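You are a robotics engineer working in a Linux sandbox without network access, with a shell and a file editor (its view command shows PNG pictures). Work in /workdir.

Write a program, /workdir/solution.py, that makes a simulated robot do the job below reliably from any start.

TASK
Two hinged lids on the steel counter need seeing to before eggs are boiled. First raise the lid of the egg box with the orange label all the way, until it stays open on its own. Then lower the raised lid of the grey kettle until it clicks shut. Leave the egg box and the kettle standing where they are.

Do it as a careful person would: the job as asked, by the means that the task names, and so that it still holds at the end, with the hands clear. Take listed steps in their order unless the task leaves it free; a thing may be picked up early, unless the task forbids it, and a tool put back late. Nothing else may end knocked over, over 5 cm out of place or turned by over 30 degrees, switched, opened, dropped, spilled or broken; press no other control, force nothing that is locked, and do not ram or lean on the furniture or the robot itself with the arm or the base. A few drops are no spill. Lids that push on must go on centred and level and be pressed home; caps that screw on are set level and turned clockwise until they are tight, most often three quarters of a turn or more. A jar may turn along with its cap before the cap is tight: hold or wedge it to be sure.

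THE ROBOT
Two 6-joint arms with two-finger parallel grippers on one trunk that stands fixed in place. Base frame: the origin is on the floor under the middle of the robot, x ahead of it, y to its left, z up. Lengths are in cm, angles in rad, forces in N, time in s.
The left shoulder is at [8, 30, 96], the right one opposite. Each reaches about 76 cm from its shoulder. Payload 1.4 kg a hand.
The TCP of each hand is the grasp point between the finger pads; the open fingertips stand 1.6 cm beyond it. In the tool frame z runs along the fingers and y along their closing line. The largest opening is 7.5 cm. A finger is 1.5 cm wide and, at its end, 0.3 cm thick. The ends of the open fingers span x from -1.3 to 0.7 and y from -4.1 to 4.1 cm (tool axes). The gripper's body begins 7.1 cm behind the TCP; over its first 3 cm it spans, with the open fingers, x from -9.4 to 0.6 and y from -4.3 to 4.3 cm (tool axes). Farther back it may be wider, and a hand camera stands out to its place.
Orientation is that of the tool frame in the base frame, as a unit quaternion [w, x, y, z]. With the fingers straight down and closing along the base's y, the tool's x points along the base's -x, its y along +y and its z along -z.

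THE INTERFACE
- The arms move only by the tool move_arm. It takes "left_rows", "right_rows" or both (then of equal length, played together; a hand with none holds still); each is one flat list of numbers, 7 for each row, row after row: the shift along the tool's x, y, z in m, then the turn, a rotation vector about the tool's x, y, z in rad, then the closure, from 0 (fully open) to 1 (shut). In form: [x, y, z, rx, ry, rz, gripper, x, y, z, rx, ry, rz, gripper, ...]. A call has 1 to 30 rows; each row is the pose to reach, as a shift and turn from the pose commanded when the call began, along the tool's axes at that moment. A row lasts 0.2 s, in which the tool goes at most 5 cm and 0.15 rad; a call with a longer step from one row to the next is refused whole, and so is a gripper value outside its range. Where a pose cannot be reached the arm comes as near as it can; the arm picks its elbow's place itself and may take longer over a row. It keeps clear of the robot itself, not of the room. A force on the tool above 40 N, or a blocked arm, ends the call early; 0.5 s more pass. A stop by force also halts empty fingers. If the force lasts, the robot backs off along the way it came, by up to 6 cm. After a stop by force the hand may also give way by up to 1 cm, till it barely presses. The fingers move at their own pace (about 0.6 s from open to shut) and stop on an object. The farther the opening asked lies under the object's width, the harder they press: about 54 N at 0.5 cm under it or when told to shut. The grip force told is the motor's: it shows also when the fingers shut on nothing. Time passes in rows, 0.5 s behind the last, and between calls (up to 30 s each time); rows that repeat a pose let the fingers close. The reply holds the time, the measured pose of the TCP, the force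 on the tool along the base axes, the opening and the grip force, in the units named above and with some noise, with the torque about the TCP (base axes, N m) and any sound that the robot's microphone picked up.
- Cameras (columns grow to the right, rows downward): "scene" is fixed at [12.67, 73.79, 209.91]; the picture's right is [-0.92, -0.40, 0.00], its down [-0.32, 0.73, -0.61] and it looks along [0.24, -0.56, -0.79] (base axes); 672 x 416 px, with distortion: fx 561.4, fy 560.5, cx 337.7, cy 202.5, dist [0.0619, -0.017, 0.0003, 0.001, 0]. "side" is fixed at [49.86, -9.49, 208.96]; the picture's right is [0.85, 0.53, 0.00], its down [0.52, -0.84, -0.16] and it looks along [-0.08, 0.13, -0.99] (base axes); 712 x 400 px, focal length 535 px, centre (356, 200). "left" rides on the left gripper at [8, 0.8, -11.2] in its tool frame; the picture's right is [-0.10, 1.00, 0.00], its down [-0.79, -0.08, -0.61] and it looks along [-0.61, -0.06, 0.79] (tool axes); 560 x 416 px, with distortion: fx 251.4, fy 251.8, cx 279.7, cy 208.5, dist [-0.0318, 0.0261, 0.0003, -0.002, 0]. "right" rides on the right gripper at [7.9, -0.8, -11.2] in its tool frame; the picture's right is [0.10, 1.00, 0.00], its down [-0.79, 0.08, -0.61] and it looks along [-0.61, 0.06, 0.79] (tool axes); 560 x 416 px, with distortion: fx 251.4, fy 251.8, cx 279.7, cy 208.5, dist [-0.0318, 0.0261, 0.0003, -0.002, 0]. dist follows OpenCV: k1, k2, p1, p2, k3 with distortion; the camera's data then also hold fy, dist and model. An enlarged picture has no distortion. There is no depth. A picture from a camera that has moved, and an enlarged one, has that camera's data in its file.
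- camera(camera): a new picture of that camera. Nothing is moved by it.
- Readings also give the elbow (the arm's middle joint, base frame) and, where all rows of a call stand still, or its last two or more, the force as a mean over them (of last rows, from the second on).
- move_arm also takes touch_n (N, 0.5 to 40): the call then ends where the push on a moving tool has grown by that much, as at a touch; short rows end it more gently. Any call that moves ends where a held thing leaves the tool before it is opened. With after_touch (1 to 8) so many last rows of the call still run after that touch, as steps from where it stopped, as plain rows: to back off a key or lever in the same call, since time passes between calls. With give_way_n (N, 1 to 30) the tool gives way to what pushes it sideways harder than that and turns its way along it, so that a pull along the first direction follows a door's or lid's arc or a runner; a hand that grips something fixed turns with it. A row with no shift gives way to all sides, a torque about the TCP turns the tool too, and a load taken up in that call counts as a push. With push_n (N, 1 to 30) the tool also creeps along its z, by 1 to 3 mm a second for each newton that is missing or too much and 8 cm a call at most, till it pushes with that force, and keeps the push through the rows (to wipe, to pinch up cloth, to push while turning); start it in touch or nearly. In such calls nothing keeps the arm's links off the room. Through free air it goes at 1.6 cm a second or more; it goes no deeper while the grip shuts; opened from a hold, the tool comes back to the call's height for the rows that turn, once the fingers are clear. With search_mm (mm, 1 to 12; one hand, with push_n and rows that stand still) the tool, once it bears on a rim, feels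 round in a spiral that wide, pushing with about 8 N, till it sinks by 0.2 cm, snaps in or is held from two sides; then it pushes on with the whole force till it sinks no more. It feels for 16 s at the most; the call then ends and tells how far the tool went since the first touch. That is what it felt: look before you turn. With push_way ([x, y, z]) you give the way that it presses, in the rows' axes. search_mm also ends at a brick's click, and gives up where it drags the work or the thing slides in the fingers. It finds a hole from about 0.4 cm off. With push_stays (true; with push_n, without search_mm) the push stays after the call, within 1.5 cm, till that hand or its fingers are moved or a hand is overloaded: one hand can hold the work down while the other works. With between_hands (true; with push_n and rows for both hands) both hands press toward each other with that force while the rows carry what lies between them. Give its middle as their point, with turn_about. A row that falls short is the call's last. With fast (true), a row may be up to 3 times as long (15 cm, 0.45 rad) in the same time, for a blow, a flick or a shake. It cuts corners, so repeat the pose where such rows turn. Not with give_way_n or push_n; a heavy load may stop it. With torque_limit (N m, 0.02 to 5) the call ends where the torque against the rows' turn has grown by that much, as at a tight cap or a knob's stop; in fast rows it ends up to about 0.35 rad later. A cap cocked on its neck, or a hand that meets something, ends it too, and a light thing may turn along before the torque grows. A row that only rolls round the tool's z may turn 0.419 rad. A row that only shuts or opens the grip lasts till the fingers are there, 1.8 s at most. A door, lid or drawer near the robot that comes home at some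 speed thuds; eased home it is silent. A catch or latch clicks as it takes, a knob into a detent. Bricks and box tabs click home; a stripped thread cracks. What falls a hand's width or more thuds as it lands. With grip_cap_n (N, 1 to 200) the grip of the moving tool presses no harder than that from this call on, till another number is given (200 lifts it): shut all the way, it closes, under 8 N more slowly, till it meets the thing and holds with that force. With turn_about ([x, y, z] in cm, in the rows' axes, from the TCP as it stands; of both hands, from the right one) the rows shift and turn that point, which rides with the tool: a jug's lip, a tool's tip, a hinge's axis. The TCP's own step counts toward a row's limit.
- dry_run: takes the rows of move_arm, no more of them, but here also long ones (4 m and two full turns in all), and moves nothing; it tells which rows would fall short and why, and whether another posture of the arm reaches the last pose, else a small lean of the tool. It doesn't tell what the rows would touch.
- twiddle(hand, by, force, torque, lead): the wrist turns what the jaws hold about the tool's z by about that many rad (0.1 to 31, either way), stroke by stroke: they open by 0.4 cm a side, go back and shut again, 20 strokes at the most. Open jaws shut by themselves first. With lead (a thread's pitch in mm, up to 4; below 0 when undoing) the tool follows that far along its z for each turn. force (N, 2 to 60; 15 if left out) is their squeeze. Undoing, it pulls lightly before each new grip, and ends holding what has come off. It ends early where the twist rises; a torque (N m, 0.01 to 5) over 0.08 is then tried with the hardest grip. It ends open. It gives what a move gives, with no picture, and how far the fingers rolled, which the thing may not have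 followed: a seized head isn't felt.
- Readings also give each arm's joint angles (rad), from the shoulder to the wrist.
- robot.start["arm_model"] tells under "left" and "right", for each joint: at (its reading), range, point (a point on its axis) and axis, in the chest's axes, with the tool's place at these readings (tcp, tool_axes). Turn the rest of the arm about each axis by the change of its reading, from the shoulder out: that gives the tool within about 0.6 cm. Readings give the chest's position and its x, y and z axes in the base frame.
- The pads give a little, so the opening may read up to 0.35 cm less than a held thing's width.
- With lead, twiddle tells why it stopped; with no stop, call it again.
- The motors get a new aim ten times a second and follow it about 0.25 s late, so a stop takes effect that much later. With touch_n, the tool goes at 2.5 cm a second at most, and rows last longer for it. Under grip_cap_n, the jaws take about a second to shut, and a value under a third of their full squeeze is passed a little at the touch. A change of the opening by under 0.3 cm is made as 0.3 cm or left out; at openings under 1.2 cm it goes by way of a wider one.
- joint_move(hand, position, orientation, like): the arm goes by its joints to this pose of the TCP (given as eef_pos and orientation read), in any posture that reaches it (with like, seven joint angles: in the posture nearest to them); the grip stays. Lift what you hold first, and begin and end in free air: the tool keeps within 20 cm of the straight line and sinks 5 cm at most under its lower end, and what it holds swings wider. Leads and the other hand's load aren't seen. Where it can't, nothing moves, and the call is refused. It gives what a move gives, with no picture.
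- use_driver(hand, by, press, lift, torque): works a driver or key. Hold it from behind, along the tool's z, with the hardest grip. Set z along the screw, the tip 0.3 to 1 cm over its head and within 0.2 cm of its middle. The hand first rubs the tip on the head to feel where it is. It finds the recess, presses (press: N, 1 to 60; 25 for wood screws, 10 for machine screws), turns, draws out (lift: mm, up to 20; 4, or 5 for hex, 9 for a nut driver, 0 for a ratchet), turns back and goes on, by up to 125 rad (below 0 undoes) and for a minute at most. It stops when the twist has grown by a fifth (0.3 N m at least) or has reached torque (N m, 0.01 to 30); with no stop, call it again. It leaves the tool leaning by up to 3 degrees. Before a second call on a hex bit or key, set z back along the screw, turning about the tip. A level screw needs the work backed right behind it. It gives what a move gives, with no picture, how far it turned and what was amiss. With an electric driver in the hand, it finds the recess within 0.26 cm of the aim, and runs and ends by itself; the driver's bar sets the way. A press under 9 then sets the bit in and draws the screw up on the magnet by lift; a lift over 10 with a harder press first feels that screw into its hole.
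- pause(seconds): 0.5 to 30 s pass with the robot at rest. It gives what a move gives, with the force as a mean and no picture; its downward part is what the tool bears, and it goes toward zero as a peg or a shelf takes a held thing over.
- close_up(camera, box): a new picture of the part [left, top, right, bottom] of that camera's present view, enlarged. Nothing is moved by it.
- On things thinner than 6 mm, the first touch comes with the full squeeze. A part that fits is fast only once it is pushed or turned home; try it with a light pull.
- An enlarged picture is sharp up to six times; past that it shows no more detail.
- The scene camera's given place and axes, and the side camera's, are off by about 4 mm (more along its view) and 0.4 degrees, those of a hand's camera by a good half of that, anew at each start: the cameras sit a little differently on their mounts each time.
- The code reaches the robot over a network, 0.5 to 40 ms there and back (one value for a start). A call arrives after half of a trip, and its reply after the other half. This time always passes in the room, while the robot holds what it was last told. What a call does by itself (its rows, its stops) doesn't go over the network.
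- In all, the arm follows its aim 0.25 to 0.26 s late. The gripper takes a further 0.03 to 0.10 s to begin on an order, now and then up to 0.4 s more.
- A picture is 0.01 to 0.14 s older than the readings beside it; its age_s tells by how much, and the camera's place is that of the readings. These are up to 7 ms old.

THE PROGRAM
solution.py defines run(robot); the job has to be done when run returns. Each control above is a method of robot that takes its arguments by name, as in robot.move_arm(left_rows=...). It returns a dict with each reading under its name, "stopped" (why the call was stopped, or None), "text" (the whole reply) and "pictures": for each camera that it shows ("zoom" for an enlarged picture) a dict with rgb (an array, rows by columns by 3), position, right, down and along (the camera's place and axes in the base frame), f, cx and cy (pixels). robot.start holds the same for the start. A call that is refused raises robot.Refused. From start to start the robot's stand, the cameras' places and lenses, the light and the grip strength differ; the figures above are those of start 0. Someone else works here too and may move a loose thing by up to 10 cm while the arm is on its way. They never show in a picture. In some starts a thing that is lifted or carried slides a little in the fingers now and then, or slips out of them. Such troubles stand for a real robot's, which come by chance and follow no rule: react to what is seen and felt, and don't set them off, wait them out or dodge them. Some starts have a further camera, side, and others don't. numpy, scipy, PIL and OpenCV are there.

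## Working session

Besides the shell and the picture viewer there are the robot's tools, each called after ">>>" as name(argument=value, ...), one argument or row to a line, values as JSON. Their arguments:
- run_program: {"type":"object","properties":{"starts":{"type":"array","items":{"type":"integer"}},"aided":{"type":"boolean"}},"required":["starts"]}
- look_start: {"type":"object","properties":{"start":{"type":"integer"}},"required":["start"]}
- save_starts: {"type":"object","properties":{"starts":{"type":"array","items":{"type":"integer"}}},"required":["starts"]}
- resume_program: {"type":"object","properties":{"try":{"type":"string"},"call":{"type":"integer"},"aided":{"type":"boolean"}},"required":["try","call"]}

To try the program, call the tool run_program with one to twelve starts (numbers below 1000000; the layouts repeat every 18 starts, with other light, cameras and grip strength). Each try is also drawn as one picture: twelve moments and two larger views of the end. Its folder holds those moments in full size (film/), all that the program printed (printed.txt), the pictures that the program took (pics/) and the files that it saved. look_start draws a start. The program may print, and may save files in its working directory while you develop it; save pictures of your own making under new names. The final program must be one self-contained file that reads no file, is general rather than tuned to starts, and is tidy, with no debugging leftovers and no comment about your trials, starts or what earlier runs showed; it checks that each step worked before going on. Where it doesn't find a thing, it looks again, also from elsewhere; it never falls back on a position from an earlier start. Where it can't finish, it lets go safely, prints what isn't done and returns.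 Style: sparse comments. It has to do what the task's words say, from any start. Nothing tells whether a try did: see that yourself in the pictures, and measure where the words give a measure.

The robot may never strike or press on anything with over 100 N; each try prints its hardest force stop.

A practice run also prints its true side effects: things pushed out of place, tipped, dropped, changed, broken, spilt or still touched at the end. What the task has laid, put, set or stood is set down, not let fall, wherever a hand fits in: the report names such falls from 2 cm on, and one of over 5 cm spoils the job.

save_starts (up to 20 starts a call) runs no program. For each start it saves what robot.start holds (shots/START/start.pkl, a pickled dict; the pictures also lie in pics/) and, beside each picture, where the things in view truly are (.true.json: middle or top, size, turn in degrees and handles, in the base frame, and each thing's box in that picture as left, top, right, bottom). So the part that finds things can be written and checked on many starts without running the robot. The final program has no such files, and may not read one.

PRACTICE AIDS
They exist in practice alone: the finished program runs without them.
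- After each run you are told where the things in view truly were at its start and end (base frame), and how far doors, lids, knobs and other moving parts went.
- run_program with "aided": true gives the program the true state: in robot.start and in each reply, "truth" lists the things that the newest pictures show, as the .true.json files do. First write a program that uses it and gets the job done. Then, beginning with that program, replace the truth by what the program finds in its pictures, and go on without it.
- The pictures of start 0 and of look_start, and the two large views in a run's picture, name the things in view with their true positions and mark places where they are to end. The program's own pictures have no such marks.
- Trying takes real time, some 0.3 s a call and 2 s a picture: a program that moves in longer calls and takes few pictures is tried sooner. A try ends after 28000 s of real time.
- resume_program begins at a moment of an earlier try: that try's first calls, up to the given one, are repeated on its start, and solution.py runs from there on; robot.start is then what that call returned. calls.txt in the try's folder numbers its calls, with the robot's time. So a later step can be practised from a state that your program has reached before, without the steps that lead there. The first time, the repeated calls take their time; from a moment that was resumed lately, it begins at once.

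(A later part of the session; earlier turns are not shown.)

>>> run_program(
  starts=[31013,48260,152407,266119,309582,417731,523948,640205,718366,805893,931474,999127],
  aided=false,
)

```text
start 31013: the program ran to its end; ended at 120 s after 73 calls; force stops 0; side effects: none; picture: runs/025_start31013/film.png
truly, at the start (base frame, cm): egg box lid middle [53.0, -17.0, 96.9], turned to -0.0 degrees (shut 0.0, open 150.0); kettle lid middle [55.1, 6.7, 116.6], turned to 81.8 degrees (shut 0.0, open 82.0); kettle switch middle [45.3, 6.5, 93.2], turned to 0.0 degrees (shut 0.0, open 14.0); kettle middle [55.0, 8.9, 100.8], turned -90.0 degrees; mixer bowl middle [59.0, 50.2, 101.2], turned -90.0 degrees; stand mixer beater middle [59.0, 52.0, 102.7], turned to 0.0 degrees (shut 0.0, open 180.0); egg box middle [53.0, -17.0, 92.7], turned -180.0 degrees
truly, at the end (base frame, cm): egg box lid middle [52.9, -28.1, 95.1], turned to 150.0 degrees (shut 0.0, open 150.0); kettle lid middle [55.1, 11.5, 110.9], turned to -0.0 degrees (shut 0.0, open 82.0); egg middle [47.9, -19.3, 94.1], turned 119.0 degrees; egg middle [48.1, -14.3, 94.1], turned 59.0 degrees; egg middle [53.0, -19.4, 94.1], turned 0.0 degrees; egg box middle [53.1, -16.9, 92.7], turned 179.0 degrees; kettle switch middle [45.5, 6.2, 93.2], turned to 0.0 degrees (shut 0.0, open 14.0); egg middle [53.2, -14.5, 94.1], turned -61.0 degrees; egg middle [58.1, -19.6, 94.1], turned -121.0 degrees; kettle middle [55.1, 8.7, 100.8], turned -89.0 degrees; egg middle [58.2, -14.6, 94.1], turned 180.0 degrees; mixer bowl middle [59.0, 50.2, 101.2], turned -90.0 degrees; stand mixer beater middle [59.0, 52.0, 102.7], turned to 0.0 degrees (shut 0.0, open 180.0)
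truly, parts that move: egg box lid turns from 0 (shut) to 150 (open) degrees: -0 at the start, -0 to 150 on the way, 150 at the end; kettle lid turns from 0 (shut) to 82 (open) degrees: 81.8 at the start, -0 to 81.8 on the way, -0 at the end; kettle switch turns from 0 (shut) to 14 (open) degrees: 0 at the start, 0 to 0 on the way, 0 at the end; stand mixer beater turns from 0 (shut) to 180 (open) degrees: 0 at the start, 0 to 0 on the way, 0 at the end; top sink unit drawer slides from 0 (shut) to 475 (open) mm: 0 at the start, 0 to 0 on the way, 0 at the end; second sink unit drawer slides from 0 (shut) to 475 (open) mm: 0 at the start, 0 to 0 on the way, 0 at the end; stand mixer speed dial turns from 0 (shut) to 120 (open) degrees: 0 at the start, 0 to 0 on the way, 0 at the end; stand mixer head turns from 0 (shut) to 50 (open) degrees: -0 at the start, -0 to -0 on the way, -0 at the end
Done: the egg box is open and the kettle is shut.

start 48260: the program ran to its end; ended at 119 s after 75 calls; force stops 0; side effects: none; picture: runs/025_start48260/film.png
truly, at the start (base frame, cm): egg box lid middle [53.0, -17.0, 96.9], turned to -0.0 degrees (shut 0.0, open 150.0); kettle lid middle [55.1, 6.7, 116.6], turned to 81.8 degrees (shut 0.0, open 82.0); kettle switch middle [45.3, 6.5, 93.2], turned to 0.0 degrees (shut 0.0, open 14.0); kettle middle [55.0, 8.9, 100.8], turned -90.0 degrees; mixer bowl middle [59.0, 50.2, 101.2], turned -90.0 degrees; stand mixer beater middle [59.0, 52.0, 102.7], turned to 0.0 degrees (shut 0.0, open 180.0); egg box middle [53.0, -17.0, 92.7], turned -180.0 degrees
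truly, at the end (base frame, cm): egg box lid middle [53.0, -28.2, 95.1], turned to 150.0 degrees (shut 0.0, open 150.0); kettle lid middle [55.0, 11.7, 110.9], turned to -0.0 degrees (shut 0.0, open 82.0); egg middle [47.9, -19.6, 94.1], turned 120.0 degrees; egg middle [47.9, -14.5, 94.1], turned 61.0 degrees; egg middle [53.0, -19.5, 94.1], turned 1.0 degrees; kettle switch middle [45.3, 6.4, 93.2], turned to 0.0 degrees (shut 0.0, open 14.0); egg box middle [53.0, -17.0, 92.7], turned -180.0 degrees; egg middle [53.0, -14.5, 94.1], turned -60.0 degrees; egg middle [58.1, -19.5, 94.1], turned -119.0 degrees; kettle middle [54.9, 8.9, 100.8], turned -90.0 degrees; egg middle [58.0, -14.5, 94.1], turned -179.0 degrees; mixer bowl middle [59.0, 50.2, 101.2], turned -90.0 degrees; stand mixer beater middle [59.0, 52.0, 102.7], turned to 0.0 degrees (shut 0.0, open 180.0)
truly, parts that move: egg box lid turns from 0 (shut) to 150 (open) degrees: -0 at the start, -0 to 150 on the way, 150 at the end; kettle lid turns from 0 (shut) to 82 (open) degrees: 81.8 at the start, -0 to 81.8 on the way, -0 at the end; kettle switch turns from 0 (shut) to 14 (open) degrees: 0 at the start, 0 to 0 on the way, 0 at the end; stand mixer beater turns from 0 (shut) to 180 (open) degrees: 0 at the start, 0 to 0 on the way, 0 at the end; top sink unit drawer slides from 0 (shut) to 475 (open) mm: 0 at the start, 0 to 0 on the way, 0 at the end; second sink unit drawer slides from 0 (shut) to 475 (open) mm: 0 at the start, 0 to 0 on the way, 0 at the end; stand mixer speed dial turns from 0 (shut) to 120 (open) degrees: 0 at the start, 0 to 0 on the way, 0 at the end; stand mixer head turns from 0 (shut) to 50 (open) degrees: -0 at the start, -0 to -0 on the way, -0 at the end
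Done: the egg box is open and the kettle is shut.

start 152407: the program ran to its end; ended at 120 s after 76 calls; force stops 0; side effects: none; picture: runs/025_start152407/film.png
truly, at the start (base frame, cm): egg box lid middle [58.0, -17.0, 96.9], turned to -0.0 degrees (shut 0.0, open 150.0); kettle lid middle [60.1, 6.7, 116.6], turned to 81.8 degrees (shut 0.0, open 82.0); egg box middle [58.0, -17.0, 92.7], turned -180.0 degrees; kettle switch middle [50.3, 6.5, 93.2], turned to 0.0 degrees (shut 0.0, open 14.0); kettle middle [60.0, 8.9, 100.8], turned -90.0 degrees; mixer bowl middle [64.0, 50.2, 101.2], turned -90.0 degrees; stand mixer beater middle [64.0, 52.0, 102.7], turned to 0.0 degrees (shut 0.0, open 180.0); top sink unit drawer middle [62.5, -2.0, 78.7], slid to 0.0 (shut 0.0, open 47.5); sponge middle [75.0, -35.0, 92.6]
truly, at the end (base frame, cm): egg box lid middle [58.0, -28.2, 95.1], turned to 150.0 degrees (shut 0.0, open 150.0); kettle lid middle [60.4, 11.7, 110.9], turned to -0.0 degrees (shut 0.0, open 82.0); egg middle [52.9, -19.5, 94.1], turned 120.0 degrees; egg middle [52.9, -14.5, 94.1], turned 61.0 degrees; egg middle [58.0, -19.5, 94.1], turned 1.0 degrees; kettle switch middle [50.5, 6.8, 93.2], turned to 0.0 degrees (shut 0.0, open 14.0); egg box middle [58.0, -17.0, 92.7], turned -180.0 degrees; egg middle [58.0, -14.5, 94.1], turned -60.0 degrees; egg middle [63.1, -19.5, 94.1], turned -119.0 degrees; kettle middle [60.3, 8.9, 100.8], turned -92.0 degrees; egg middle [63.0, -14.5, 94.1], turned -179.0 degrees; mixer bowl middle [64.0, 50.2, 101.2], turned -90.0 degrees; stand mixer beater middle [64.0, 52.0, 102.7], turned to 0.0 degrees (shut 0.0, open 180.0)
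truly, parts that move: egg box lid turns from 0 (shut) to 150 (open) degrees: -0 at the start, -0 to 150 on the way, 150 at the end; kettle lid turns from 0 (shut) to 82 (open) degrees: 81.8 at the start, -0 to 81.8 on the way, -0 at the end; kettle switch turns from 0 (shut) to 14 (open) degrees: 0 at the start, 0 to 0 on the way, 0 at the end; stand mixer beater turns from 0 (shut) to 180 (open) degrees: 0 at the start, 0 to 0 on the way, 0 at the end; top sink unit drawer slides from 0 (shut) to 475 (open) mm: 0 at the start, 0 to 0 on the way, 0 at the end; second sink unit drawer slides from 0 (shut) to 475 (open) mm: 0 at the start, 0 to 0 on the way, 0 at the end; stand mixer head turns from 0 (shut) to 50 (open) degrees: -0 at the start, -0 to -0 on the way, -0 at the end; stand mixer speed dial turns from 0 (shut) to 120 (open) degrees: 0 at the start, 0 to 0 on the way, 0 at the end
Done: the egg box is open and the kettle is shut.

start 266119: the program ran to its end; ended at 122 s after 78 calls; force stops 0; side effects: none; picture: runs/025_start266119/film.png
truly, at the start (base frame, cm): egg box lid middle [58.0, -17.0, 96.9], turned to -0.0 degrees (shut 0.0, open 150.0); kettle lid middle [60.1, 6.7, 116.6], turned to 81.8 degrees (shut 0.0, open 82.0); egg middle [52.9, -14.5, 94.1], turned 60.0 degrees; egg box middle [58.0, -17.0, 92.7], turned -180.0 degrees; kettle switch middle [50.3, 6.5, 93.2], turned to 0.0 degrees (shut 0.0, open 14.0); kettle middle [60.0, 8.9, 100.8], turned -90.0 degrees; mixer bowl middle [64.0, 50.2, 101.2], turned -90.0 degrees; stand mixer beater middle [64.0, 52.0, 102.7], turned to 0.0 degrees (shut 0.0, open 180.0); top sink unit drawer middle [62.5, -2.0, 78.7], slid to 0.0 (shut 0.0, open 47.5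)
truly, at the end (base frame, cm): egg box lid middle [58.9, -28.9, 95.1], turned to 150.0 degrees (shut 0.0, open 150.0); kettle lid middle [60.1, 11.6, 110.9], turned to -0.0 degrees (shut 0.0, open 82.0); egg middle [53.0, -20.8, 94.1], turned 125.0 degrees; egg middle [52.6, -15.7, 94.1], turned 66.0 degrees; egg middle [58.1, -20.2, 94.1], turned 6.0 degrees; kettle switch middle [50.4, 6.4, 93.2], turned to 0.0 degrees (shut 0.0, open 14.0); egg box middle [57.9, -17.8, 92.7], turned -175.0 degrees; egg middle [57.7, -15.3, 94.1], turned -55.0 degrees; egg middle [63.1, -19.8, 94.1], turned -114.0 degrees; kettle middle [60.0, 8.8, 100.8], turned -90.0 degrees; egg middle [62.7, -14.9, 94.1], turned -174.0 degrees; mixer bowl middle [64.0, 50.2, 101.2], turned -90.0 degrees; stand mixer beater middle [64.0, 52.0, 102.7], turned to 0.0 degrees (shut 0.0, open 180.0)
truly, parts that move: egg box lid turns from 0 (shut) to 150 (open) degrees: -0 at the start, -0 to 150 on the way, 150 at the end; kettle lid turns from 0 (shut) to 82 (open) degrees: 81.8 at the start, -0 to 81.8 on the way, -0 at the end; kettle switch turns from 0 (shut) to 14 (open) degrees: 0 at the start, 0 to 0 on the way, 0 at the end; stand mixer beater turns from 0 (shut) to 180 (open) degrees: 0 at the start, 0 to 0 on the way, 0 at the end; top sink unit drawer slides from 0 (shut) to 475 (open) mm: 0 at the start, 0 to 0 on the way, 0 at the end; second sink unit drawer slides from 0 (shut) to 475 (open) mm: 0 at the start, 0 to 0 on the way, 0 at the end; stand mixer speed dial turns from 0 (shut) to 120 (open) degrees: 0 at the start, 0 to 0 on the way, 0 at the end
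Done: the egg box is open and the kettle is shut.

start 309582: the program ran to its end; ended at 118 s after 74 calls; force stops 0; side effects: none; picture: runs/025_start309582/film.png
truly, at the start (base frame, cm): egg box lid middle [53.0, -7.0, 96.9], turned to -0.0 degrees (shut 0.0, open 150.0); kettle lid middle [55.1, 16.7, 116.6], turned to 81.8 degrees (shut 0.0, open 82.0); kettle switch middle [45.3, 16.5, 93.2], turned to 0.0 degrees (shut 0.0, open 14.0); kettle middle [55.0, 18.9, 100.8], turned -90.0 degrees; top sink unit drawer middle [57.5, 8.0, 78.7], slid to 0.0 (shut 0.0, open 47.5); mixer bowl middle [59.0, 60.2, 101.2], turned -90.0 degrees; stand mixer beater middle [59.0, 62.0, 102.7], turned to 0.0 degrees (shut 0.0, open 180.0); egg box middle [53.0, -7.0, 92.7], turned -180.0 degrees
truly, at the end (base frame, cm): egg box lid middle [53.0, -18.2, 95.1], turned to 150.0 degrees (shut 0.0, open 150.0); kettle lid middle [55.2, 21.6, 110.9], turned to -0.0 degrees (shut 0.0, open 82.0); kettle switch middle [45.6, 16.2, 93.2], turned to 0.0 degrees (shut 0.0, open 14.0); egg middle [47.9, -9.6, 94.1], turned 120.0 degrees; kettle middle [55.2, 18.8, 100.8], turned -89.0 degrees; egg middle [47.9, -4.5, 94.1], turned 61.0 degrees; egg middle [53.0, -9.5, 94.1], turned 1.0 degrees; egg box middle [53.0, -7.0, 92.7], turned -180.0 degrees; egg middle [53.0, -4.5, 94.1], turned -60.0 degrees; egg middle [58.1, -9.5, 94.1], turned -119.0 degrees; egg middle [58.0, -4.5, 94.1], turned -179.0 degrees
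truly, parts that move: egg box lid turns from 0 (shut) to 150 (open) degrees: -0 at the start, -0 to 150 on the way, 150 at the end; kettle lid turns from 0 (shut) to 82 (open) degrees: 81.8 at the start, -0 to 81.8 on the way, -0 at the end; kettle switch turns from 0 (shut) to 14 (open) degrees: 0 at the start, 0 to 0 on the way, 0 at the end; top sink unit drawer slides from 0 (shut) to 475 (open) mm: 0 at the start, 0 to 0 on the way, 0 at the end; stand mixer beater turns from 0 (shut) to 180 (open) degrees: 0 at the start, 0 to 0 on the way, 0 at the end; second sink unit drawer slides from 0 (shut) to 475 (open) mm: 0 at the start, 0 to 0 on the way, 0 at the end; stand mixer head turns from 0 (shut) to 50 (open) degrees: -0 at the start, -0 to -0 on the way, -0 at the end; stand mixer speed dial turns from 0 (shut) to 120 (open) degrees: 0 at the start, 0 to 0 on the way, 0 at the end
Done: the egg box is open and the kettle is shut.

start 417731: the program ran to its end; ended at 118 s after 72 calls; force stops 0; side effects: none; picture: runs/025_start417731/film.png
truly, at the start (base frame, cm): egg box lid middle [53.0, -17.0, 96.9], turned to -0.0 degrees (shut 0.0, open 150.0); kettle lid middle [55.1, 6.7, 116.6], turned to 81.8 degrees (shut 0.0, open 82.0); kettle switch middle [45.3, 6.5, 93.2], turned to 0.0 degrees (shut 0.0, open 14.0); kettle middle [55.0, 8.9, 100.8], turned -90.0 degrees; mixer bowl middle [59.0, 50.2, 101.2], turned -90.0 degrees; stand mixer beater middle [59.0, 52.0, 102.7], turned to 0.0 degrees (shut 0.0, open 180.0); egg box middle [53.0, -17.0, 92.7], turned -180.0 degrees
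truly, at the end (base frame, cm): egg box lid middle [53.1, -28.2, 95.1], turned to 150.0 degrees (shut 0.0, open 150.0); kettle lid middle [55.1, 11.7, 110.9], turned to -0.0 degrees (shut 0.0, open 82.0); egg middle [47.9, -19.6, 94.1], turned 121.0 degrees; egg middle [47.9, -14.6, 94.1], turned 61.0 degrees; egg middle [53.0, -19.5, 94.1], turned 1.0 degrees; egg box middle [53.0, -17.1, 92.7], turned -179.0 degrees; kettle switch middle [45.3, 6.4, 93.2], turned to 0.0 degrees (shut 0.0, open 14.0); egg middle [53.0, -14.6, 94.1], turned -59.0 degrees; egg middle [58.1, -19.5, 94.1], turned -119.0 degrees; kettle middle [55.0, 8.9, 100.8], turned -90.0 degrees; egg middle [58.0, -14.5, 94.1], turned -179.0 degrees; mixer bowl middle [59.0, 50.2, 101.2], turned -90.0 degrees; stand mixer beater middle [59.0, 52.0, 102.7], turned to 0.0 degrees (shut 0.0, open 180.0)
truly, parts that move: egg box lid turns from 0 (shut) to 150 (open) degrees: -0 at the start, -0 to 150 on the way, 150 at the end; kettle lid turns from 0 (shut) to 82 (open) degrees: 81.8 at the start, -0 to 81.9 on the way, -0 at the end; kettle switch turns from 0 (shut) to 14 (open) degrees: 0 at the start, 0 to 0 on the way, 0 at the end; stand mixer beater turns from 0 (shut) to 180 (open) degrees: 0 at the start, 0 to 0 on the way, 0 at the end; top sink unit drawer slides from 0 (shut) to 475 (open) mm: 0 at the start, 0 to 0 on the way, 0 at the end; second sink unit drawer slides from 0 (shut) to 475 (open) mm: 0 at the start, 0 to 0 on the way, 0 at the end; stand mixer speed dial turns from 0 (shut) to 120 (open) degrees: 0 at the start, 0 to 0 on the way, 0 at the end
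Done: the egg box is open and the kettle is shut.

start 523948: the program ran to its end; ended at 122 s after 77 calls; force stops 0; side effects: none; picture: runs/025_start523948/film.png
truly, at the start (base frame, cm): egg box lid middle [58.0, -17.0, 96.9], turned to -0.0 degrees (shut 0.0, open 150.0); kettle lid middle [60.1, 6.7, 116.6], turned to 81.8 degrees (shut 0.0, open 82.0); egg middle [52.9, -14.5, 94.1], turned 60.0 degrees; egg box middle [58.0, -17.0, 92.7], turned -180.0 degrees; kettle switch middle [50.3, 6.5, 93.2], turned to 0.0 degrees (shut 0.0, open 14.0); kettle middle [60.0, 8.9, 100.8], turned -90.0 degrees; mixer bowl middle [64.0, 50.2, 101.2], turned -90.0 degrees; stand mixer beater middle [64.0, 52.0, 102.7], turned to 0.0 degrees (shut 0.0, open 180.0); top sink unit drawer middle [62.5, -2.0, 78.7], slid to 0.0 (shut 0.0, open 47.5); sponge middle [75.0, -35.0, 92.6]
truly, at the end (base frame, cm): egg box lid middle [58.1, -28.2, 95.1], turned to 150.0 degrees (shut 0.0, open 150.0); kettle lid middle [60.3, 11.6, 110.9], turned to -0.0 degrees (shut 0.0, open 82.0); egg middle [52.9, -19.6, 94.1], turned 121.0 degrees; egg middle [52.9, -14.6, 94.1], turned 61.0 degrees; egg middle [58.0, -19.5, 94.1], turned 1.0 degrees; kettle switch middle [50.5, 6.5, 93.2], turned to 0.0 degrees (shut 0.0, open 14.0); egg box middle [58.0, -17.1, 92.7], turned -180.0 degrees; egg middle [58.0, -14.5, 94.1], turned -59.0 degrees; egg middle [63.1, -19.5, 94.1], turned -119.0 degrees; kettle middle [60.2, 8.8, 100.8], turned -90.0 degrees; egg middle [63.0, -14.6, 94.1], turned -179.0 degrees; mixer bowl middle [64.0, 50.2, 101.2], turned -90.0 degrees; stand mixer beater middle [64.0, 52.0, 102.7], turned to 0.0 degrees (shut 0.0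, open 180.0)
truly, parts that move: egg box lid turns from 0 (shut) to 150 (open) degrees: -0 at the start, -0 to 150 on the way, 150 at the end; kettle lid turns from 0 (shut) to 82 (open) degrees: 81.8 at the start, -0 to 81.8 on the way, -0 at the end; kettle switch turns from 0 (shut) to 14 (open) degrees: 0 at the start, 0 to 0 on the way, 0 at the end; stand mixer beater turns from 0 (shut) to 180 (open) degrees: 0 at the start, 0 to 0 on the way, 0 at the end; top sink unit drawer slides from 0 (shut) to 475 (open) mm: 0 at the start, 0 to 0 on the way, 0 at the end; second sink unit drawer slides from 0 (shut) to 475 (open) mm: 0 at the start, 0 to 0 on the way, 0 at the end; stand mixer speed dial turns from 0 (shut) to 120 (open) degrees: 0 at the start, 0 to 0 on the way, 0 at the end
Done: the egg box is open and the kettle is shut.

start 640205: the program ran to its end; ended at 119 s after 75 calls; force stops 0; side effects: none; picture: runs/025_start640205/film.png
truly, at the start (base frame, cm): egg box lid middle [53.0, -17.0, 96.9], turned to -0.0 degrees (shut 0.0, open 150.0); kettle lid middle [55.1, 6.7, 116.6], turned to 81.8 degrees (shut 0.0, open 82.0); kettle switch middle [45.3, 6.5, 93.2], turned to 0.0 degrees (shut 0.0, open 14.0); kettle middle [55.0, 8.9, 100.8], turned -90.0 degrees; mixer bowl middle [59.0, 50.2, 101.2], turned -90.0 degrees; stand mixer beater middle [59.0, 52.0, 102.7], turned to 0.0 degrees (shut 0.0, open 180.0); egg box middle [53.0, -17.0, 92.7], turned -180.0 degrees
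truly, at the end (base frame, cm): egg box lid middle [53.0, -28.1, 95.1], turned to 150.0 degrees (shut 0.0, open 150.0); kettle lid middle [55.1, 11.7, 110.9], turned to -0.0 degrees (shut 0.0, open 82.0); egg middle [47.9, -19.5, 94.1], turned 120.0 degrees; egg middle [47.9, -14.5, 94.1], turned 60.0 degrees; egg middle [53.0, -19.5, 94.1], turned 1.0 degrees; egg box middle [53.0, -17.0, 92.7], turned 180.0 degrees; kettle switch middle [45.3, 6.4, 93.2], turned to 0.0 degrees (shut 0.0, open 14.0); egg middle [53.0, -14.5, 94.1], turned -60.0 degrees; egg middle [58.1, -19.5, 94.1], turned -120.0 degrees; kettle middle [55.0, 8.8, 100.8], turned -90.0 degrees; egg middle [58.1, -14.5, 94.1], turned -179.0 degrees; mixer bowl middle [59.0, 50.2, 101.2], turned -90.0 degrees; stand mixer beater middle [59.0, 52.0, 102.7], turned to 0.0 degrees (shut 0.0, open 180.0)
truly, parts that move: egg box lid turns from 0 (shut) to 150 (open) degrees: -0 at the start, -0 to 150 on the way, 150 at the end; kettle lid turns from 0 (shut) to 82 (open) degrees: 81.8 at the start, -0 to 81.9 on the way, -0 at the end; kettle switch turns from 0 (shut) to 14 (open) degrees: 0 at the start, 0 to 0 on the way, 0 at the end; stand mixer beater turns from 0 (shut) to 180 (open) degrees: 0 at the start, 0 to 0 on the way, 0 at the end; top sink unit drawer slides from 0 (shut) to 475 (open) mm: 0 at the start, 0 to 0 on the way, 0 at the end; second sink unit drawer slides from 0 (shut) to 475 (open) mm: 0 at the start, 0 to 0 on the way, 0 at the end; stand mixer head turns from 0 (shut) to 50 (open) degrees: -0 at the start, -0 to -0 on the way, -0 at the end; stand mixer speed dial turns from 0 (shut) to 120 (open) degrees: 0 at the start, 0 to 0 on the way, 0 at the end
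Done: the egg box is open and the kettle is shut.

start 718366: the program ran to its end; ended at 122 s after 79 calls; force stops 0; side effects: none; picture: runs/025_start718366/film.png
truly, at the start (base frame, cm): egg box lid middle [58.0, -17.0, 96.9], turned to -0.0 degrees (shut 0.0, open 150.0); kettle lid middle [60.1, 6.7, 116.6], turned to 81.8 degrees (shut 0.0, open 82.0); egg middle [52.9, -19.5, 94.1], turned 120.0 degrees; egg middle [52.9, -14.5, 94.1], turned 60.0 degrees; egg box middle [58.0, -17.0, 92.7], turned -180.0 degrees; kettle switch middle [50.3, 6.5, 93.2], turned to 0.0 degrees (shut 0.0, open 14.0); kettle middle [60.0, 8.9, 100.8], turned -90.0 degrees; mixer bowl middle [64.0, 50.2, 101.2], turned -90.0 degrees; stand mixer beater middle [64.0, 52.0, 102.7], turned to 0.0 degrees (shut 0.0, open 180.0); top sink unit drawer middle [62.5, -2.0, 78.7], slid to 0.0 (shut 0.0, open 47.5); sponge middle [75.0, -35.0, 92.6]
truly, at the end (base frame, cm): egg box lid middle [58.0, -28.2, 95.1], turned to 150.0 degrees (shut 0.0, open 150.0); kettle lid middle [60.2, 11.7, 110.9], turned to -0.0 degrees (shut 0.0, open 82.0); egg middle [52.9, -19.5, 94.1], turned 120.0 degrees; egg middle [52.9, -14.5, 94.1], turned 61.0 degrees; egg middle [58.0, -19.5, 94.1], turned 1.0 degrees; kettle switch middle [50.4, 6.5, 93.2], turned to 0.0 degrees (shut 0.0, open 14.0); egg box middle [58.0, -17.0, 92.7], turned -180.0 degrees; egg middle [58.0, -14.5, 94.1], turned -60.0 degrees; egg middle [63.1, -19.5, 94.1], turned -119.0 degrees; kettle middle [60.1, 8.9, 100.8], turned -90.0 degrees; egg middle [63.0, -14.5, 94.1], turned -179.0 degrees; mixer bowl middle [64.0, 50.2, 101.2], turned -90.0 degrees; stand mixer beater middle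 [64.0, 52.0, 102.7], turned to 0.0 degrees (shut 0.0, open 180.0)
truly, parts that move: egg box lid turns from 0 (shut) to 150 (open) degrees: -0 at the start, -0 to 150 on the way, 150 at the end; kettle lid turns from 0 (shut) to 82 (open) degrees: 81.8 at the start, -0 to 81.8 on the way, -0 at the end; kettle switch turns from 0 (shut) to 14 (open) degrees: 0 at the start, 0 to 0 on the way, 0 at the end; stand mixer beater turns from 0 (shut) to 180 (open) degrees: 0 at the start, 0 to 0 on the way, 0 at the end; top sink unit drawer slides from 0 (shut) to 475 (open) mm: 0 at the start, 0 to 0 on the way, 0 at the end; second sink unit drawer slides from 0 (shut) to 475 (open) mm: 0 at the start, 0 to 0 on the way, 0 at the end; stand mixer speed dial turns from 0 (shut) to 120 (open) degrees: 0 at the start, 0 to 0 on the way, 0 at the end
Done: the egg box is open and the kettle is shut.

start 805893: the program ran to its end; ended at 119 s after 76 calls; force stops 0; side effects: none; picture: runs/025_start805893/film.png
truly, at the start (base frame, cm): egg box lid middle [53.0, -17.0, 96.9], turned to -0.0 degrees (shut 0.0, open 150.0); kettle lid middle [55.1, 6.7, 116.6], turned to 81.8 degrees (shut 0.0, open 82.0); kettle switch middle [45.3, 6.5, 93.2], turned to 0.0 degrees (shut 0.0, open 14.0); kettle middle [55.0, 8.9, 100.8], turned -90.0 degrees; mixer bowl middle [59.0, 50.2, 101.2], turned -90.0 degrees; stand mixer beater middle [59.0, 52.0, 102.7], turned to 0.0 degrees (shut 0.0, open 180.0); egg box middle [53.0, -17.0, 92.7], turned -180.0 degrees; stand mixer head middle [67.1, 52.0, 118.2], turned to -0.0 degrees (shut 0.0, open 50.0)
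truly, at the end (base frame, cm): egg box lid middle [53.0, -28.2, 95.1], turned to 150.0 degrees (shut 0.0, open 150.0); kettle lid middle [55.3, 11.7, 110.9], turned to -0.0 degrees (shut 0.0, open 82.0); egg middle [47.9, -19.5, 94.1], turned 120.0 degrees; egg middle [47.9, -14.5, 94.1], turned 61.0 degrees; egg middle [53.0, -19.5, 94.1], turned 1.0 degrees; egg box middle [53.0, -17.0, 92.7], turned -180.0 degrees; kettle switch middle [45.4, 6.7, 93.2], turned to 0.0 degrees (shut 0.0, open 14.0); egg middle [53.0, -14.5, 94.1], turned -60.0 degrees; egg middle [58.1, -19.5, 94.1], turned -119.0 degrees; kettle middle [55.1, 8.9, 100.8], turned -91.0 degrees; egg middle [58.0, -14.5, 94.1], turned -179.0 degrees; mixer bowl middle [59.0, 50.2, 101.2], turned -90.0 degrees; stand mixer beater middle [59.0, 52.0, 102.7], turned to 0.0 degrees (shut 0.0, open 180.0)
truly, parts that move: egg box lid turns from 0 (shut) to 150 (open) degrees: -0 at the start, -0 to 150 on the way, 150 at the end; kettle lid turns from 0 (shut) to 82 (open) degrees: 81.8 at the start, -0 to 82 on the way, -0 at the end; kettle switch turns from 0 (shut) to 14 (open) degrees: 0 at the start, 0 to 0 on the way, 0 at the end; stand mixer beater turns from 0 (shut) to 180 (open) degrees: 0 at the start, 0 to 0 on the way, 0 at the end; stand mixer head turns from 0 (shut) to 50 (open) degrees: -0 at the start, -0 to -0 on the way, -0 at the end; top sink unit drawer slides from 0 (shut) to 475 (open) mm: 0 at the start, 0 to 0 on the way, 0 at the end; second sink unit drawer slides from 0 (shut) to 475 (open) mm: 0 at the start, 0 to 0 on the way, 0 at the end; stand mixer speed dial turns from 0 (shut) to 120 (open) degrees: 0 at the start, 0 to 0 on the way, 0 at the end
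Done: the egg box is open and the kettle is shut.

start 931474: the program ran to its end; ended at 120 s after 74 calls; force stops 0; side effects: none; picture: runs/025_start931474/film.png
truly, at the start (base frame, cm): egg box lid middle [58.0, -17.0, 96.9], turned to -0.0 degrees (shut 0.0, open 150.0); kettle lid middle [60.1, 6.7, 116.6], turned to 81.8 degrees (shut 0.0, open 82.0); egg box middle [58.0, -17.0, 92.7], turned -180.0 degrees; kettle switch middle [50.3, 6.5, 93.2], turned to 0.0 degrees (shut 0.0, open 14.0); kettle middle [60.0, 8.9, 100.8], turned -90.0 degrees; mixer bowl middle [64.0, 50.2, 101.2], turned -90.0 degrees; stand mixer beater middle [64.0, 52.0, 102.7], turned to 0.0 degrees (shut 0.0, open 180.0); top sink unit drawer middle [62.5, -2.0, 78.7], slid to 0.0 (shut 0.0, open 47.5); sponge middle [75.0, -35.0, 92.6]
truly, at the end (base frame, cm): egg box lid middle [58.0, -28.2, 95.1], turned to 150.0 degrees (shut 0.0, open 150.0); kettle lid middle [60.3, 11.6, 110.9], turned to -0.0 degrees (shut 0.0, open 82.0); egg middle [52.9, -19.5, 94.1], turned 120.0 degrees; egg middle [52.9, -14.5, 94.1], turned 61.0 degrees; egg middle [58.0, -19.5, 94.1], turned 1.0 degrees; kettle switch middle [50.6, 6.5, 93.2], turned to 0.0 degrees (shut 0.0, open 14.0); egg box middle [58.0, -17.1, 92.7], turned -180.0 degrees; egg middle [58.0, -14.6, 94.1], turned -60.0 degrees; egg middle [63.1, -19.6, 94.1], turned -120.0 degrees; kettle middle [60.2, 8.8, 100.8], turned -91.0 degrees; egg middle [63.1, -14.6, 94.1], turned -179.0 degrees; mixer bowl middle [64.0, 50.2, 101.2], turned -90.0 degrees; stand mixer beater middle [64.0, 52.0, 102.7], turned to 0.0 degrees (shut 0.0, open 180.0)
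truly, parts that move: egg box lid turns from 0 (shut) to 150 (open) degrees: -0 at the start, -0 to 150 on the way, 150 at the end; kettle lid turns from 0 (shut) to 82 (open) degrees: 81.8 at the start, -0 to 81.8 on the way, -0 at the end; kettle switch turns from 0 (shut) to 14 (open) degrees: 0 at the start, 0 to 0 on the way, 0 at the end; stand mixer beater turns from 0 (shut) to 180 (open) degrees: 0 at the start, 0 to 0 on the way, 0 at the end; top sink unit drawer slides from 0 (shut) to 475 (open) mm: 0 at the start, 0 to 0 on the way, 0 at the end; second sink unit drawer slides from 0 (shut) to 475 (open) mm: 0 at the start, 0 to 0 on the way, 0 at the end; stand mixer speed dial turns from 0 (shut) to 120 (open) degrees: 0 at the start, 0 to 0 on the way, 0 at the end
Done: the egg box is open and the kettle is shut.

start 999127: the program ran to its end; ended at 124 s after 83 calls; force stops 0; side effects: none; picture: runs/025_start999127/film.png
truly, at the start (base frame, cm): egg box lid middle [58.0, -17.0, 96.9], turned to -0.0 degrees (shut 0.0, open 150.0); kettle lid middle [60.1, 6.7, 116.6], turned to 81.8 degrees (shut 0.0, open 82.0); egg box middle [58.0, -17.0, 92.7], turned -180.0 degrees; kettle switch middle [50.3, 6.5, 93.2], turned to 0.0 degrees (shut 0.0, open 14.0); kettle middle [60.0, 8.9, 100.8], turned -90.0 degrees; mixer bowl middle [64.0, 50.2, 101.2], turned -90.0 degrees; stand mixer beater middle [64.0, 52.0, 102.7], turned to 0.0 degrees (shut 0.0, open 180.0); top sink unit drawer middle [62.5, -2.0, 78.7], slid to 0.0 (shut 0.0, open 47.5); sponge middle [75.0, -35.0, 92.6]
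truly, at the end (base frame, cm): egg box lid middle [58.1, -28.3, 95.1], turned to 150.0 degrees (shut 0.0, open 150.0); kettle lid middle [60.4, 11.7, 110.9], turned to -0.0 degrees (shut 0.0, open 82.0); egg middle [52.9, -19.7, 94.1], turned 121.0 degrees; egg middle [52.9, -14.7, 94.1], turned 61.0 degrees; egg middle [58.0, -19.6, 94.1], turned 2.0 degrees; kettle switch middle [50.6, 6.7, 93.2], turned to 0.0 degrees (shut 0.0, open 14.0); egg box middle [58.0, -17.1, 92.7], turned -179.0 degrees; egg middle [58.0, -14.6, 94.1], turned -59.0 degrees; egg middle [63.1, -19.6, 94.1], turned -119.0 degrees; kettle middle [60.3, 8.9, 100.8], turned -91.0 degrees; egg middle [63.0, -14.6, 94.1], turned -178.0 degrees; mixer bowl middle [64.0, 50.2, 101.2], turned -90.0 degrees; stand mixer beater middle [64.0, 52.0, 102.7], turned to 0.0 degrees (shut 0.0, open 180.0)
truly, parts that move: egg box lid turns from 0 (shut) to 150 (open) degrees: -0 at the start, -0 to 150 on the way, 150 at the end; kettle lid turns from 0 (shut) to 82 (open) degrees: 81.8 at the start, -0 to 82 on the way, -0 at the end; kettle switch turns from 0 (shut) to 14 (open) degrees: 0 at the start, 0 to 0 on the way, 0 at the end; stand mixer beater turns from 0 (shut) to 180 (open) degrees: 0 at the start, 0 to 0 on the way, 0 at the end; top sink unit drawer slides from 0 (shut) to 475 (open) mm: 0 at the start, 0 to 0 on the way, 0 at the end; second sink unit drawer slides from 0 (shut) to 475 (open) mm: 0 at the start, 0 to 0 on the way, 0 at the end; stand mixer speed dial turns from 0 (shut) to 120 (open) degrees: 0 at the start, 0 to 0 on the way, 0 at the end
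Done: the egg box is open and the kettle is shut.
```

View /workdir/runs/025_start266119/film.png

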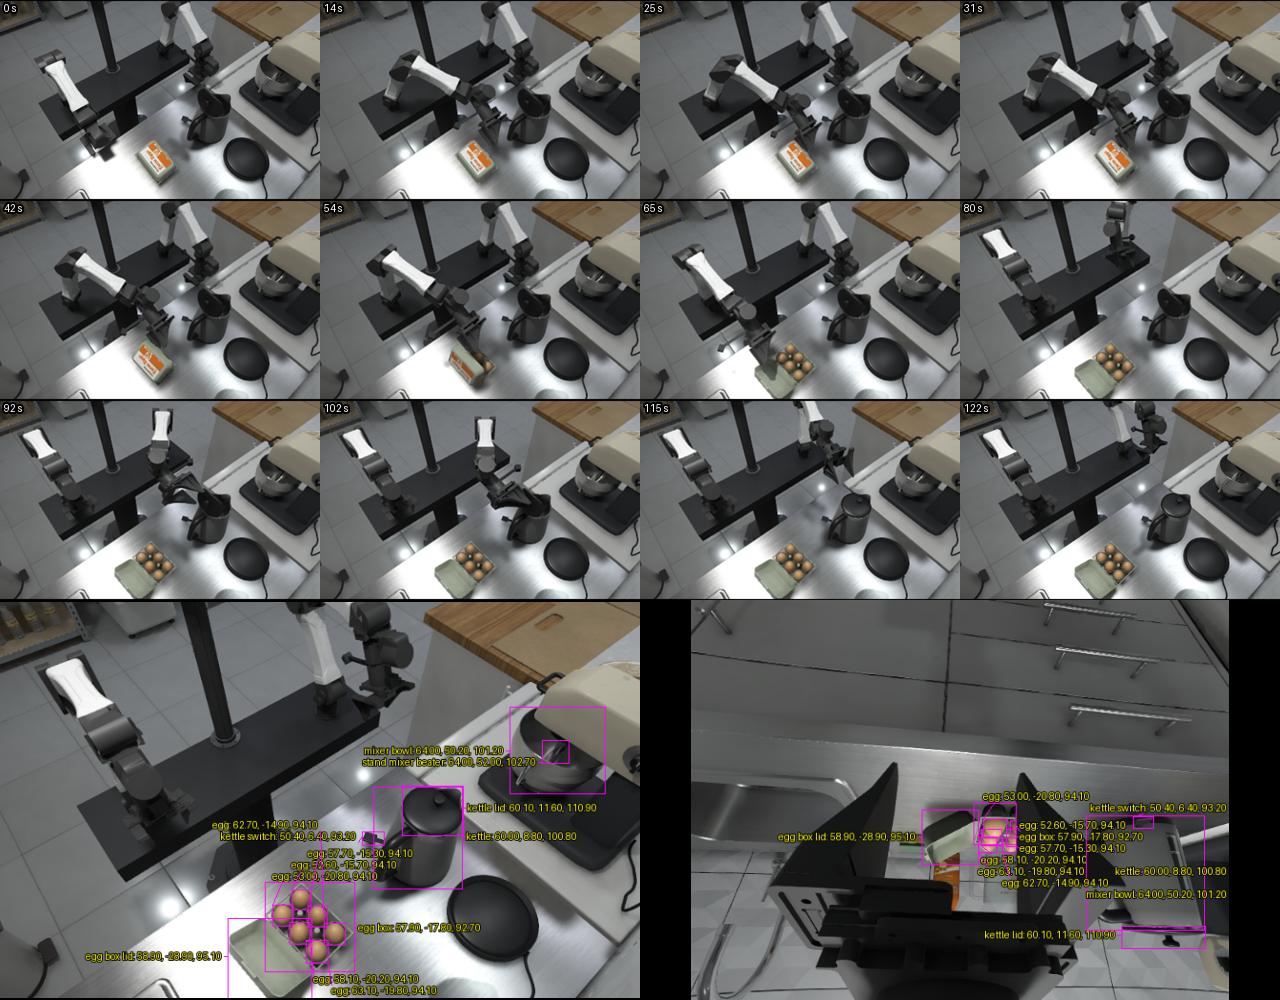

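```bash
cd /workdir && cut -c1-170 runs/025_start266119/calls.txt; ls runs/025_start266119/pics | grep png | tr '\n' ' '; ls dev; grep -l "Backing\|While\|Not done" runs/02[45]_*/printed.txt
```

```text
1 0.3 s camera
2 7.6 s move_arm
3 10.0 s move_arm
4 10.0 s camera
5 11.1 s camera
6 13.8 s move_arm
7 14.6 s move_arm
8 15.3 s move_arm
9 15.3 s camera
10 17.3 s move_arm
11 18.1 s move_arm
12 18.1 s camera
13 19.5 s move_arm
14 21.0 s move_arm
15 22.1 s move_arm
16 22.1 s camera
17 23.3 s move_arm
18 24.4 s move_arm
19 25.1 s move_arm
20 26.3 s move_arm
21 27.6 s move_arm
22 28.9 s move_arm
23 30.0 s move_arm
24 31.1 s move_arm
25 31.1 s camera
26 32.7 s move_arm
27 33.8 s move_arm
28 35.1 s move_arm
29 36.4 s move_arm
30 36.4 s camera
31 38.6 s move_arm
32 39.5 s move_arm
33 41.0 s move_arm
34 42.3 s move_arm
35 42.3 s camera
36 44.0 s move_arm
37 45.3 s move_arm
38 46.8 s move_arm
39 48.2 s move_arm
40 48.2 s camera
41 49.5 s move_arm
42 51.0 s move_arm
43 52.3 s move_arm
44 53.7 s move_arm
45 53.7 s camera
46 55.1 s move_arm
47 56.5 s move_arm
48 57.2 s move_arm
49 59.3 s move_arm
50 60.0 s move_arm
51 62.1 s move_arm
52 64.0 s move_arm
53 64.7 s move_arm
54 65.8 s move_arm
55 67.2 s move_arm
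56 67.9 s move_arm
57 67.9 s camera
58 73.1 s move_arm
59 73.1 s camera
60 80.2 s move_arm
61 84.1 s move_arm
62 84.1 s camera
63 86.3 s move_arm
64 87.8 s move_arm
65 88.5 s move_arm
66 88.5 s camera
67 91.6 s move_arm
68 91.6 s camera
69 95.1 s move_arm
70 95.8 s move_arm
71 101.5 s move_arm
72 107.3 s move_arm
73 108.1 s move_arm
74 109.2 s move_arm
75 112.1 s move_arm
76 115.0 s move_arm
77 115.0 s camera
78 121.8 s move_arm
000_left.png 000_right.png 000_scene.png 000_side.png 001_side.png 005_side.png 006_right.png 011_right.png 014_right.png 019_right.png 030_right.png 036_right.png 042_right.png 048_right.png 054_right.png 068_right.png 071_side.png 075_left.png 080_left.png 083_left.png 095_left.png P.pkl
base.py
brief.sh
build.sh
e1.py
e2.py
e3.py
e4.py
e5.py
e6.py
e7.py
fits.pkl
hook.py
ket.py
kin.py
lib.py
m0.png
m1.png
m2.png
main.py
mont.py
o1.txt
o2.txt
summ.py
t1.py
t10.py
t11.py
t12.py
t13.py
t14.py
t15.py
t16.py
t2.py
t3.py
t4.py
t5.py
t6.py
t7.py
t8.py
t9.py
tile.py
u.py
vis.py
x1.py
x2.py
x3.py
x4.py
x5.py
```

```bash
cd /workdir && python3 - <<'E'
import glob, numpy as np
from PIL import Image, ImageDraw
d='runs/025_start266119/'
fs=sorted(glob.glob(d+'film/*.png'))
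im0=Image.open(fs[0]); print(im0.size, [f.split('/')[-1] for f in fs])
W,H=im0.size
box=(int(W*0.33),int(H*0.58),int(W*0.63),H)
tiles=[]
for f in fs[:8]:
    t=Image.open(f).convert('RGB').crop(box).resize((400,int(400*(box[3]-box[1])/(box[2]-box[0]))),Image.LANCZOS)
    dr=ImageDraw.Draw(t)
    for x in range(0,400,50): dr.line([(x,0),(x,t.size[1])],fill=(0,160,255),width=1)
    for y in range(0,t.size[1],50): dr.line([(0,y),(400,y)],fill=(0,160,255),width=1)
    dr.text((4,4),f.split('/')[-1],fill=(255,255,0)); tiles.append(t)
h=tiles[0].size[1]
hs=[Image.open(d+'pics/%s_right.png'%n).convert('RGB').resize((400,297)) for n in ('011','014','019','030','036','042','048','054')]
M=Image.new('RGB',(1600,2*h+2*297))
for i,t in enumerate(tiles): M.paste(t,(400*(i%4),h*(i//4)))
for i,t in enumerate(hs): M.paste(t,(400*(i%4),2*h+297*(i//4)))
M.save('dev/m_266119.png')
E
```

```text
(640, 400) ['00_0s.png', '01_14s.png', '02_25s.png', '03_31s.png', '04_42s.png', '05_54s.png', '06_65s.png', '07_80s.png', '08_92s.png', '09_102s.png', '10_115s.png', '11_122s.png']
```

View /workdir/dev/m_266119.png

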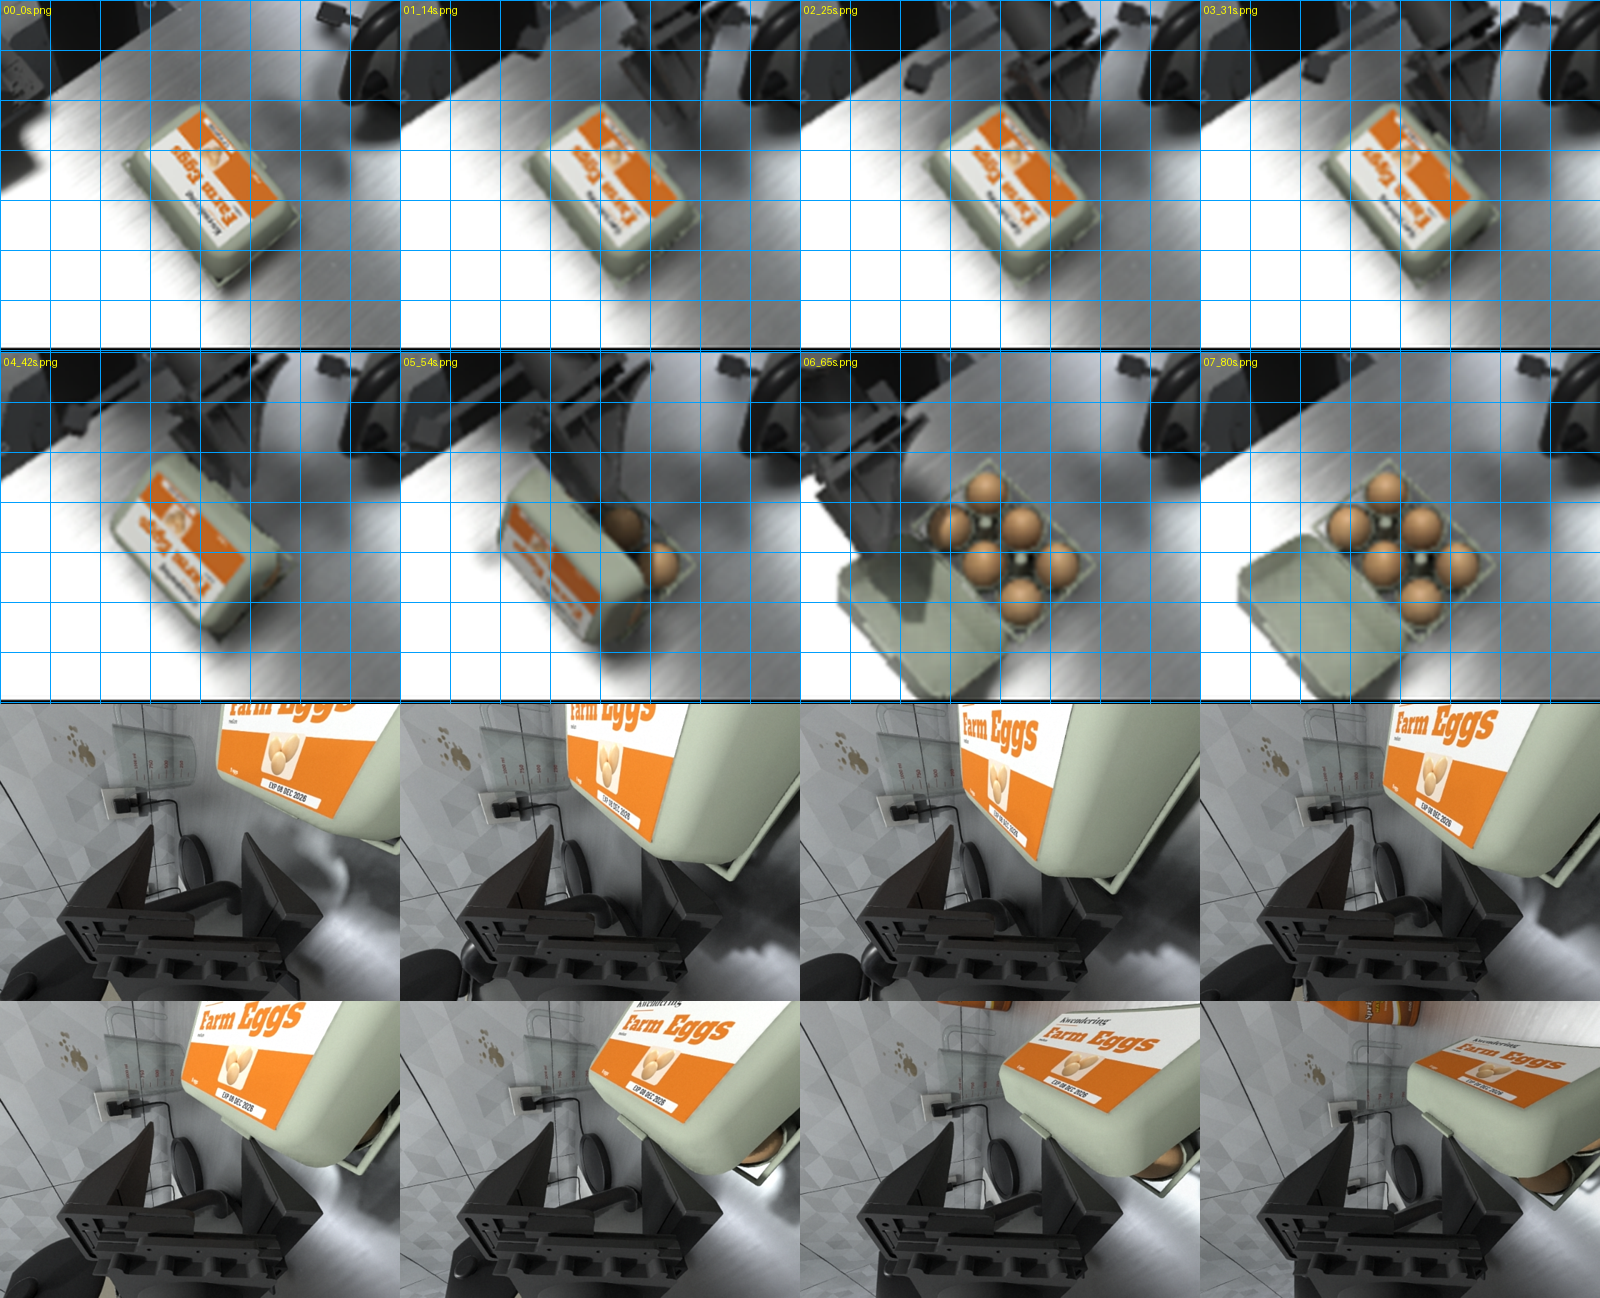

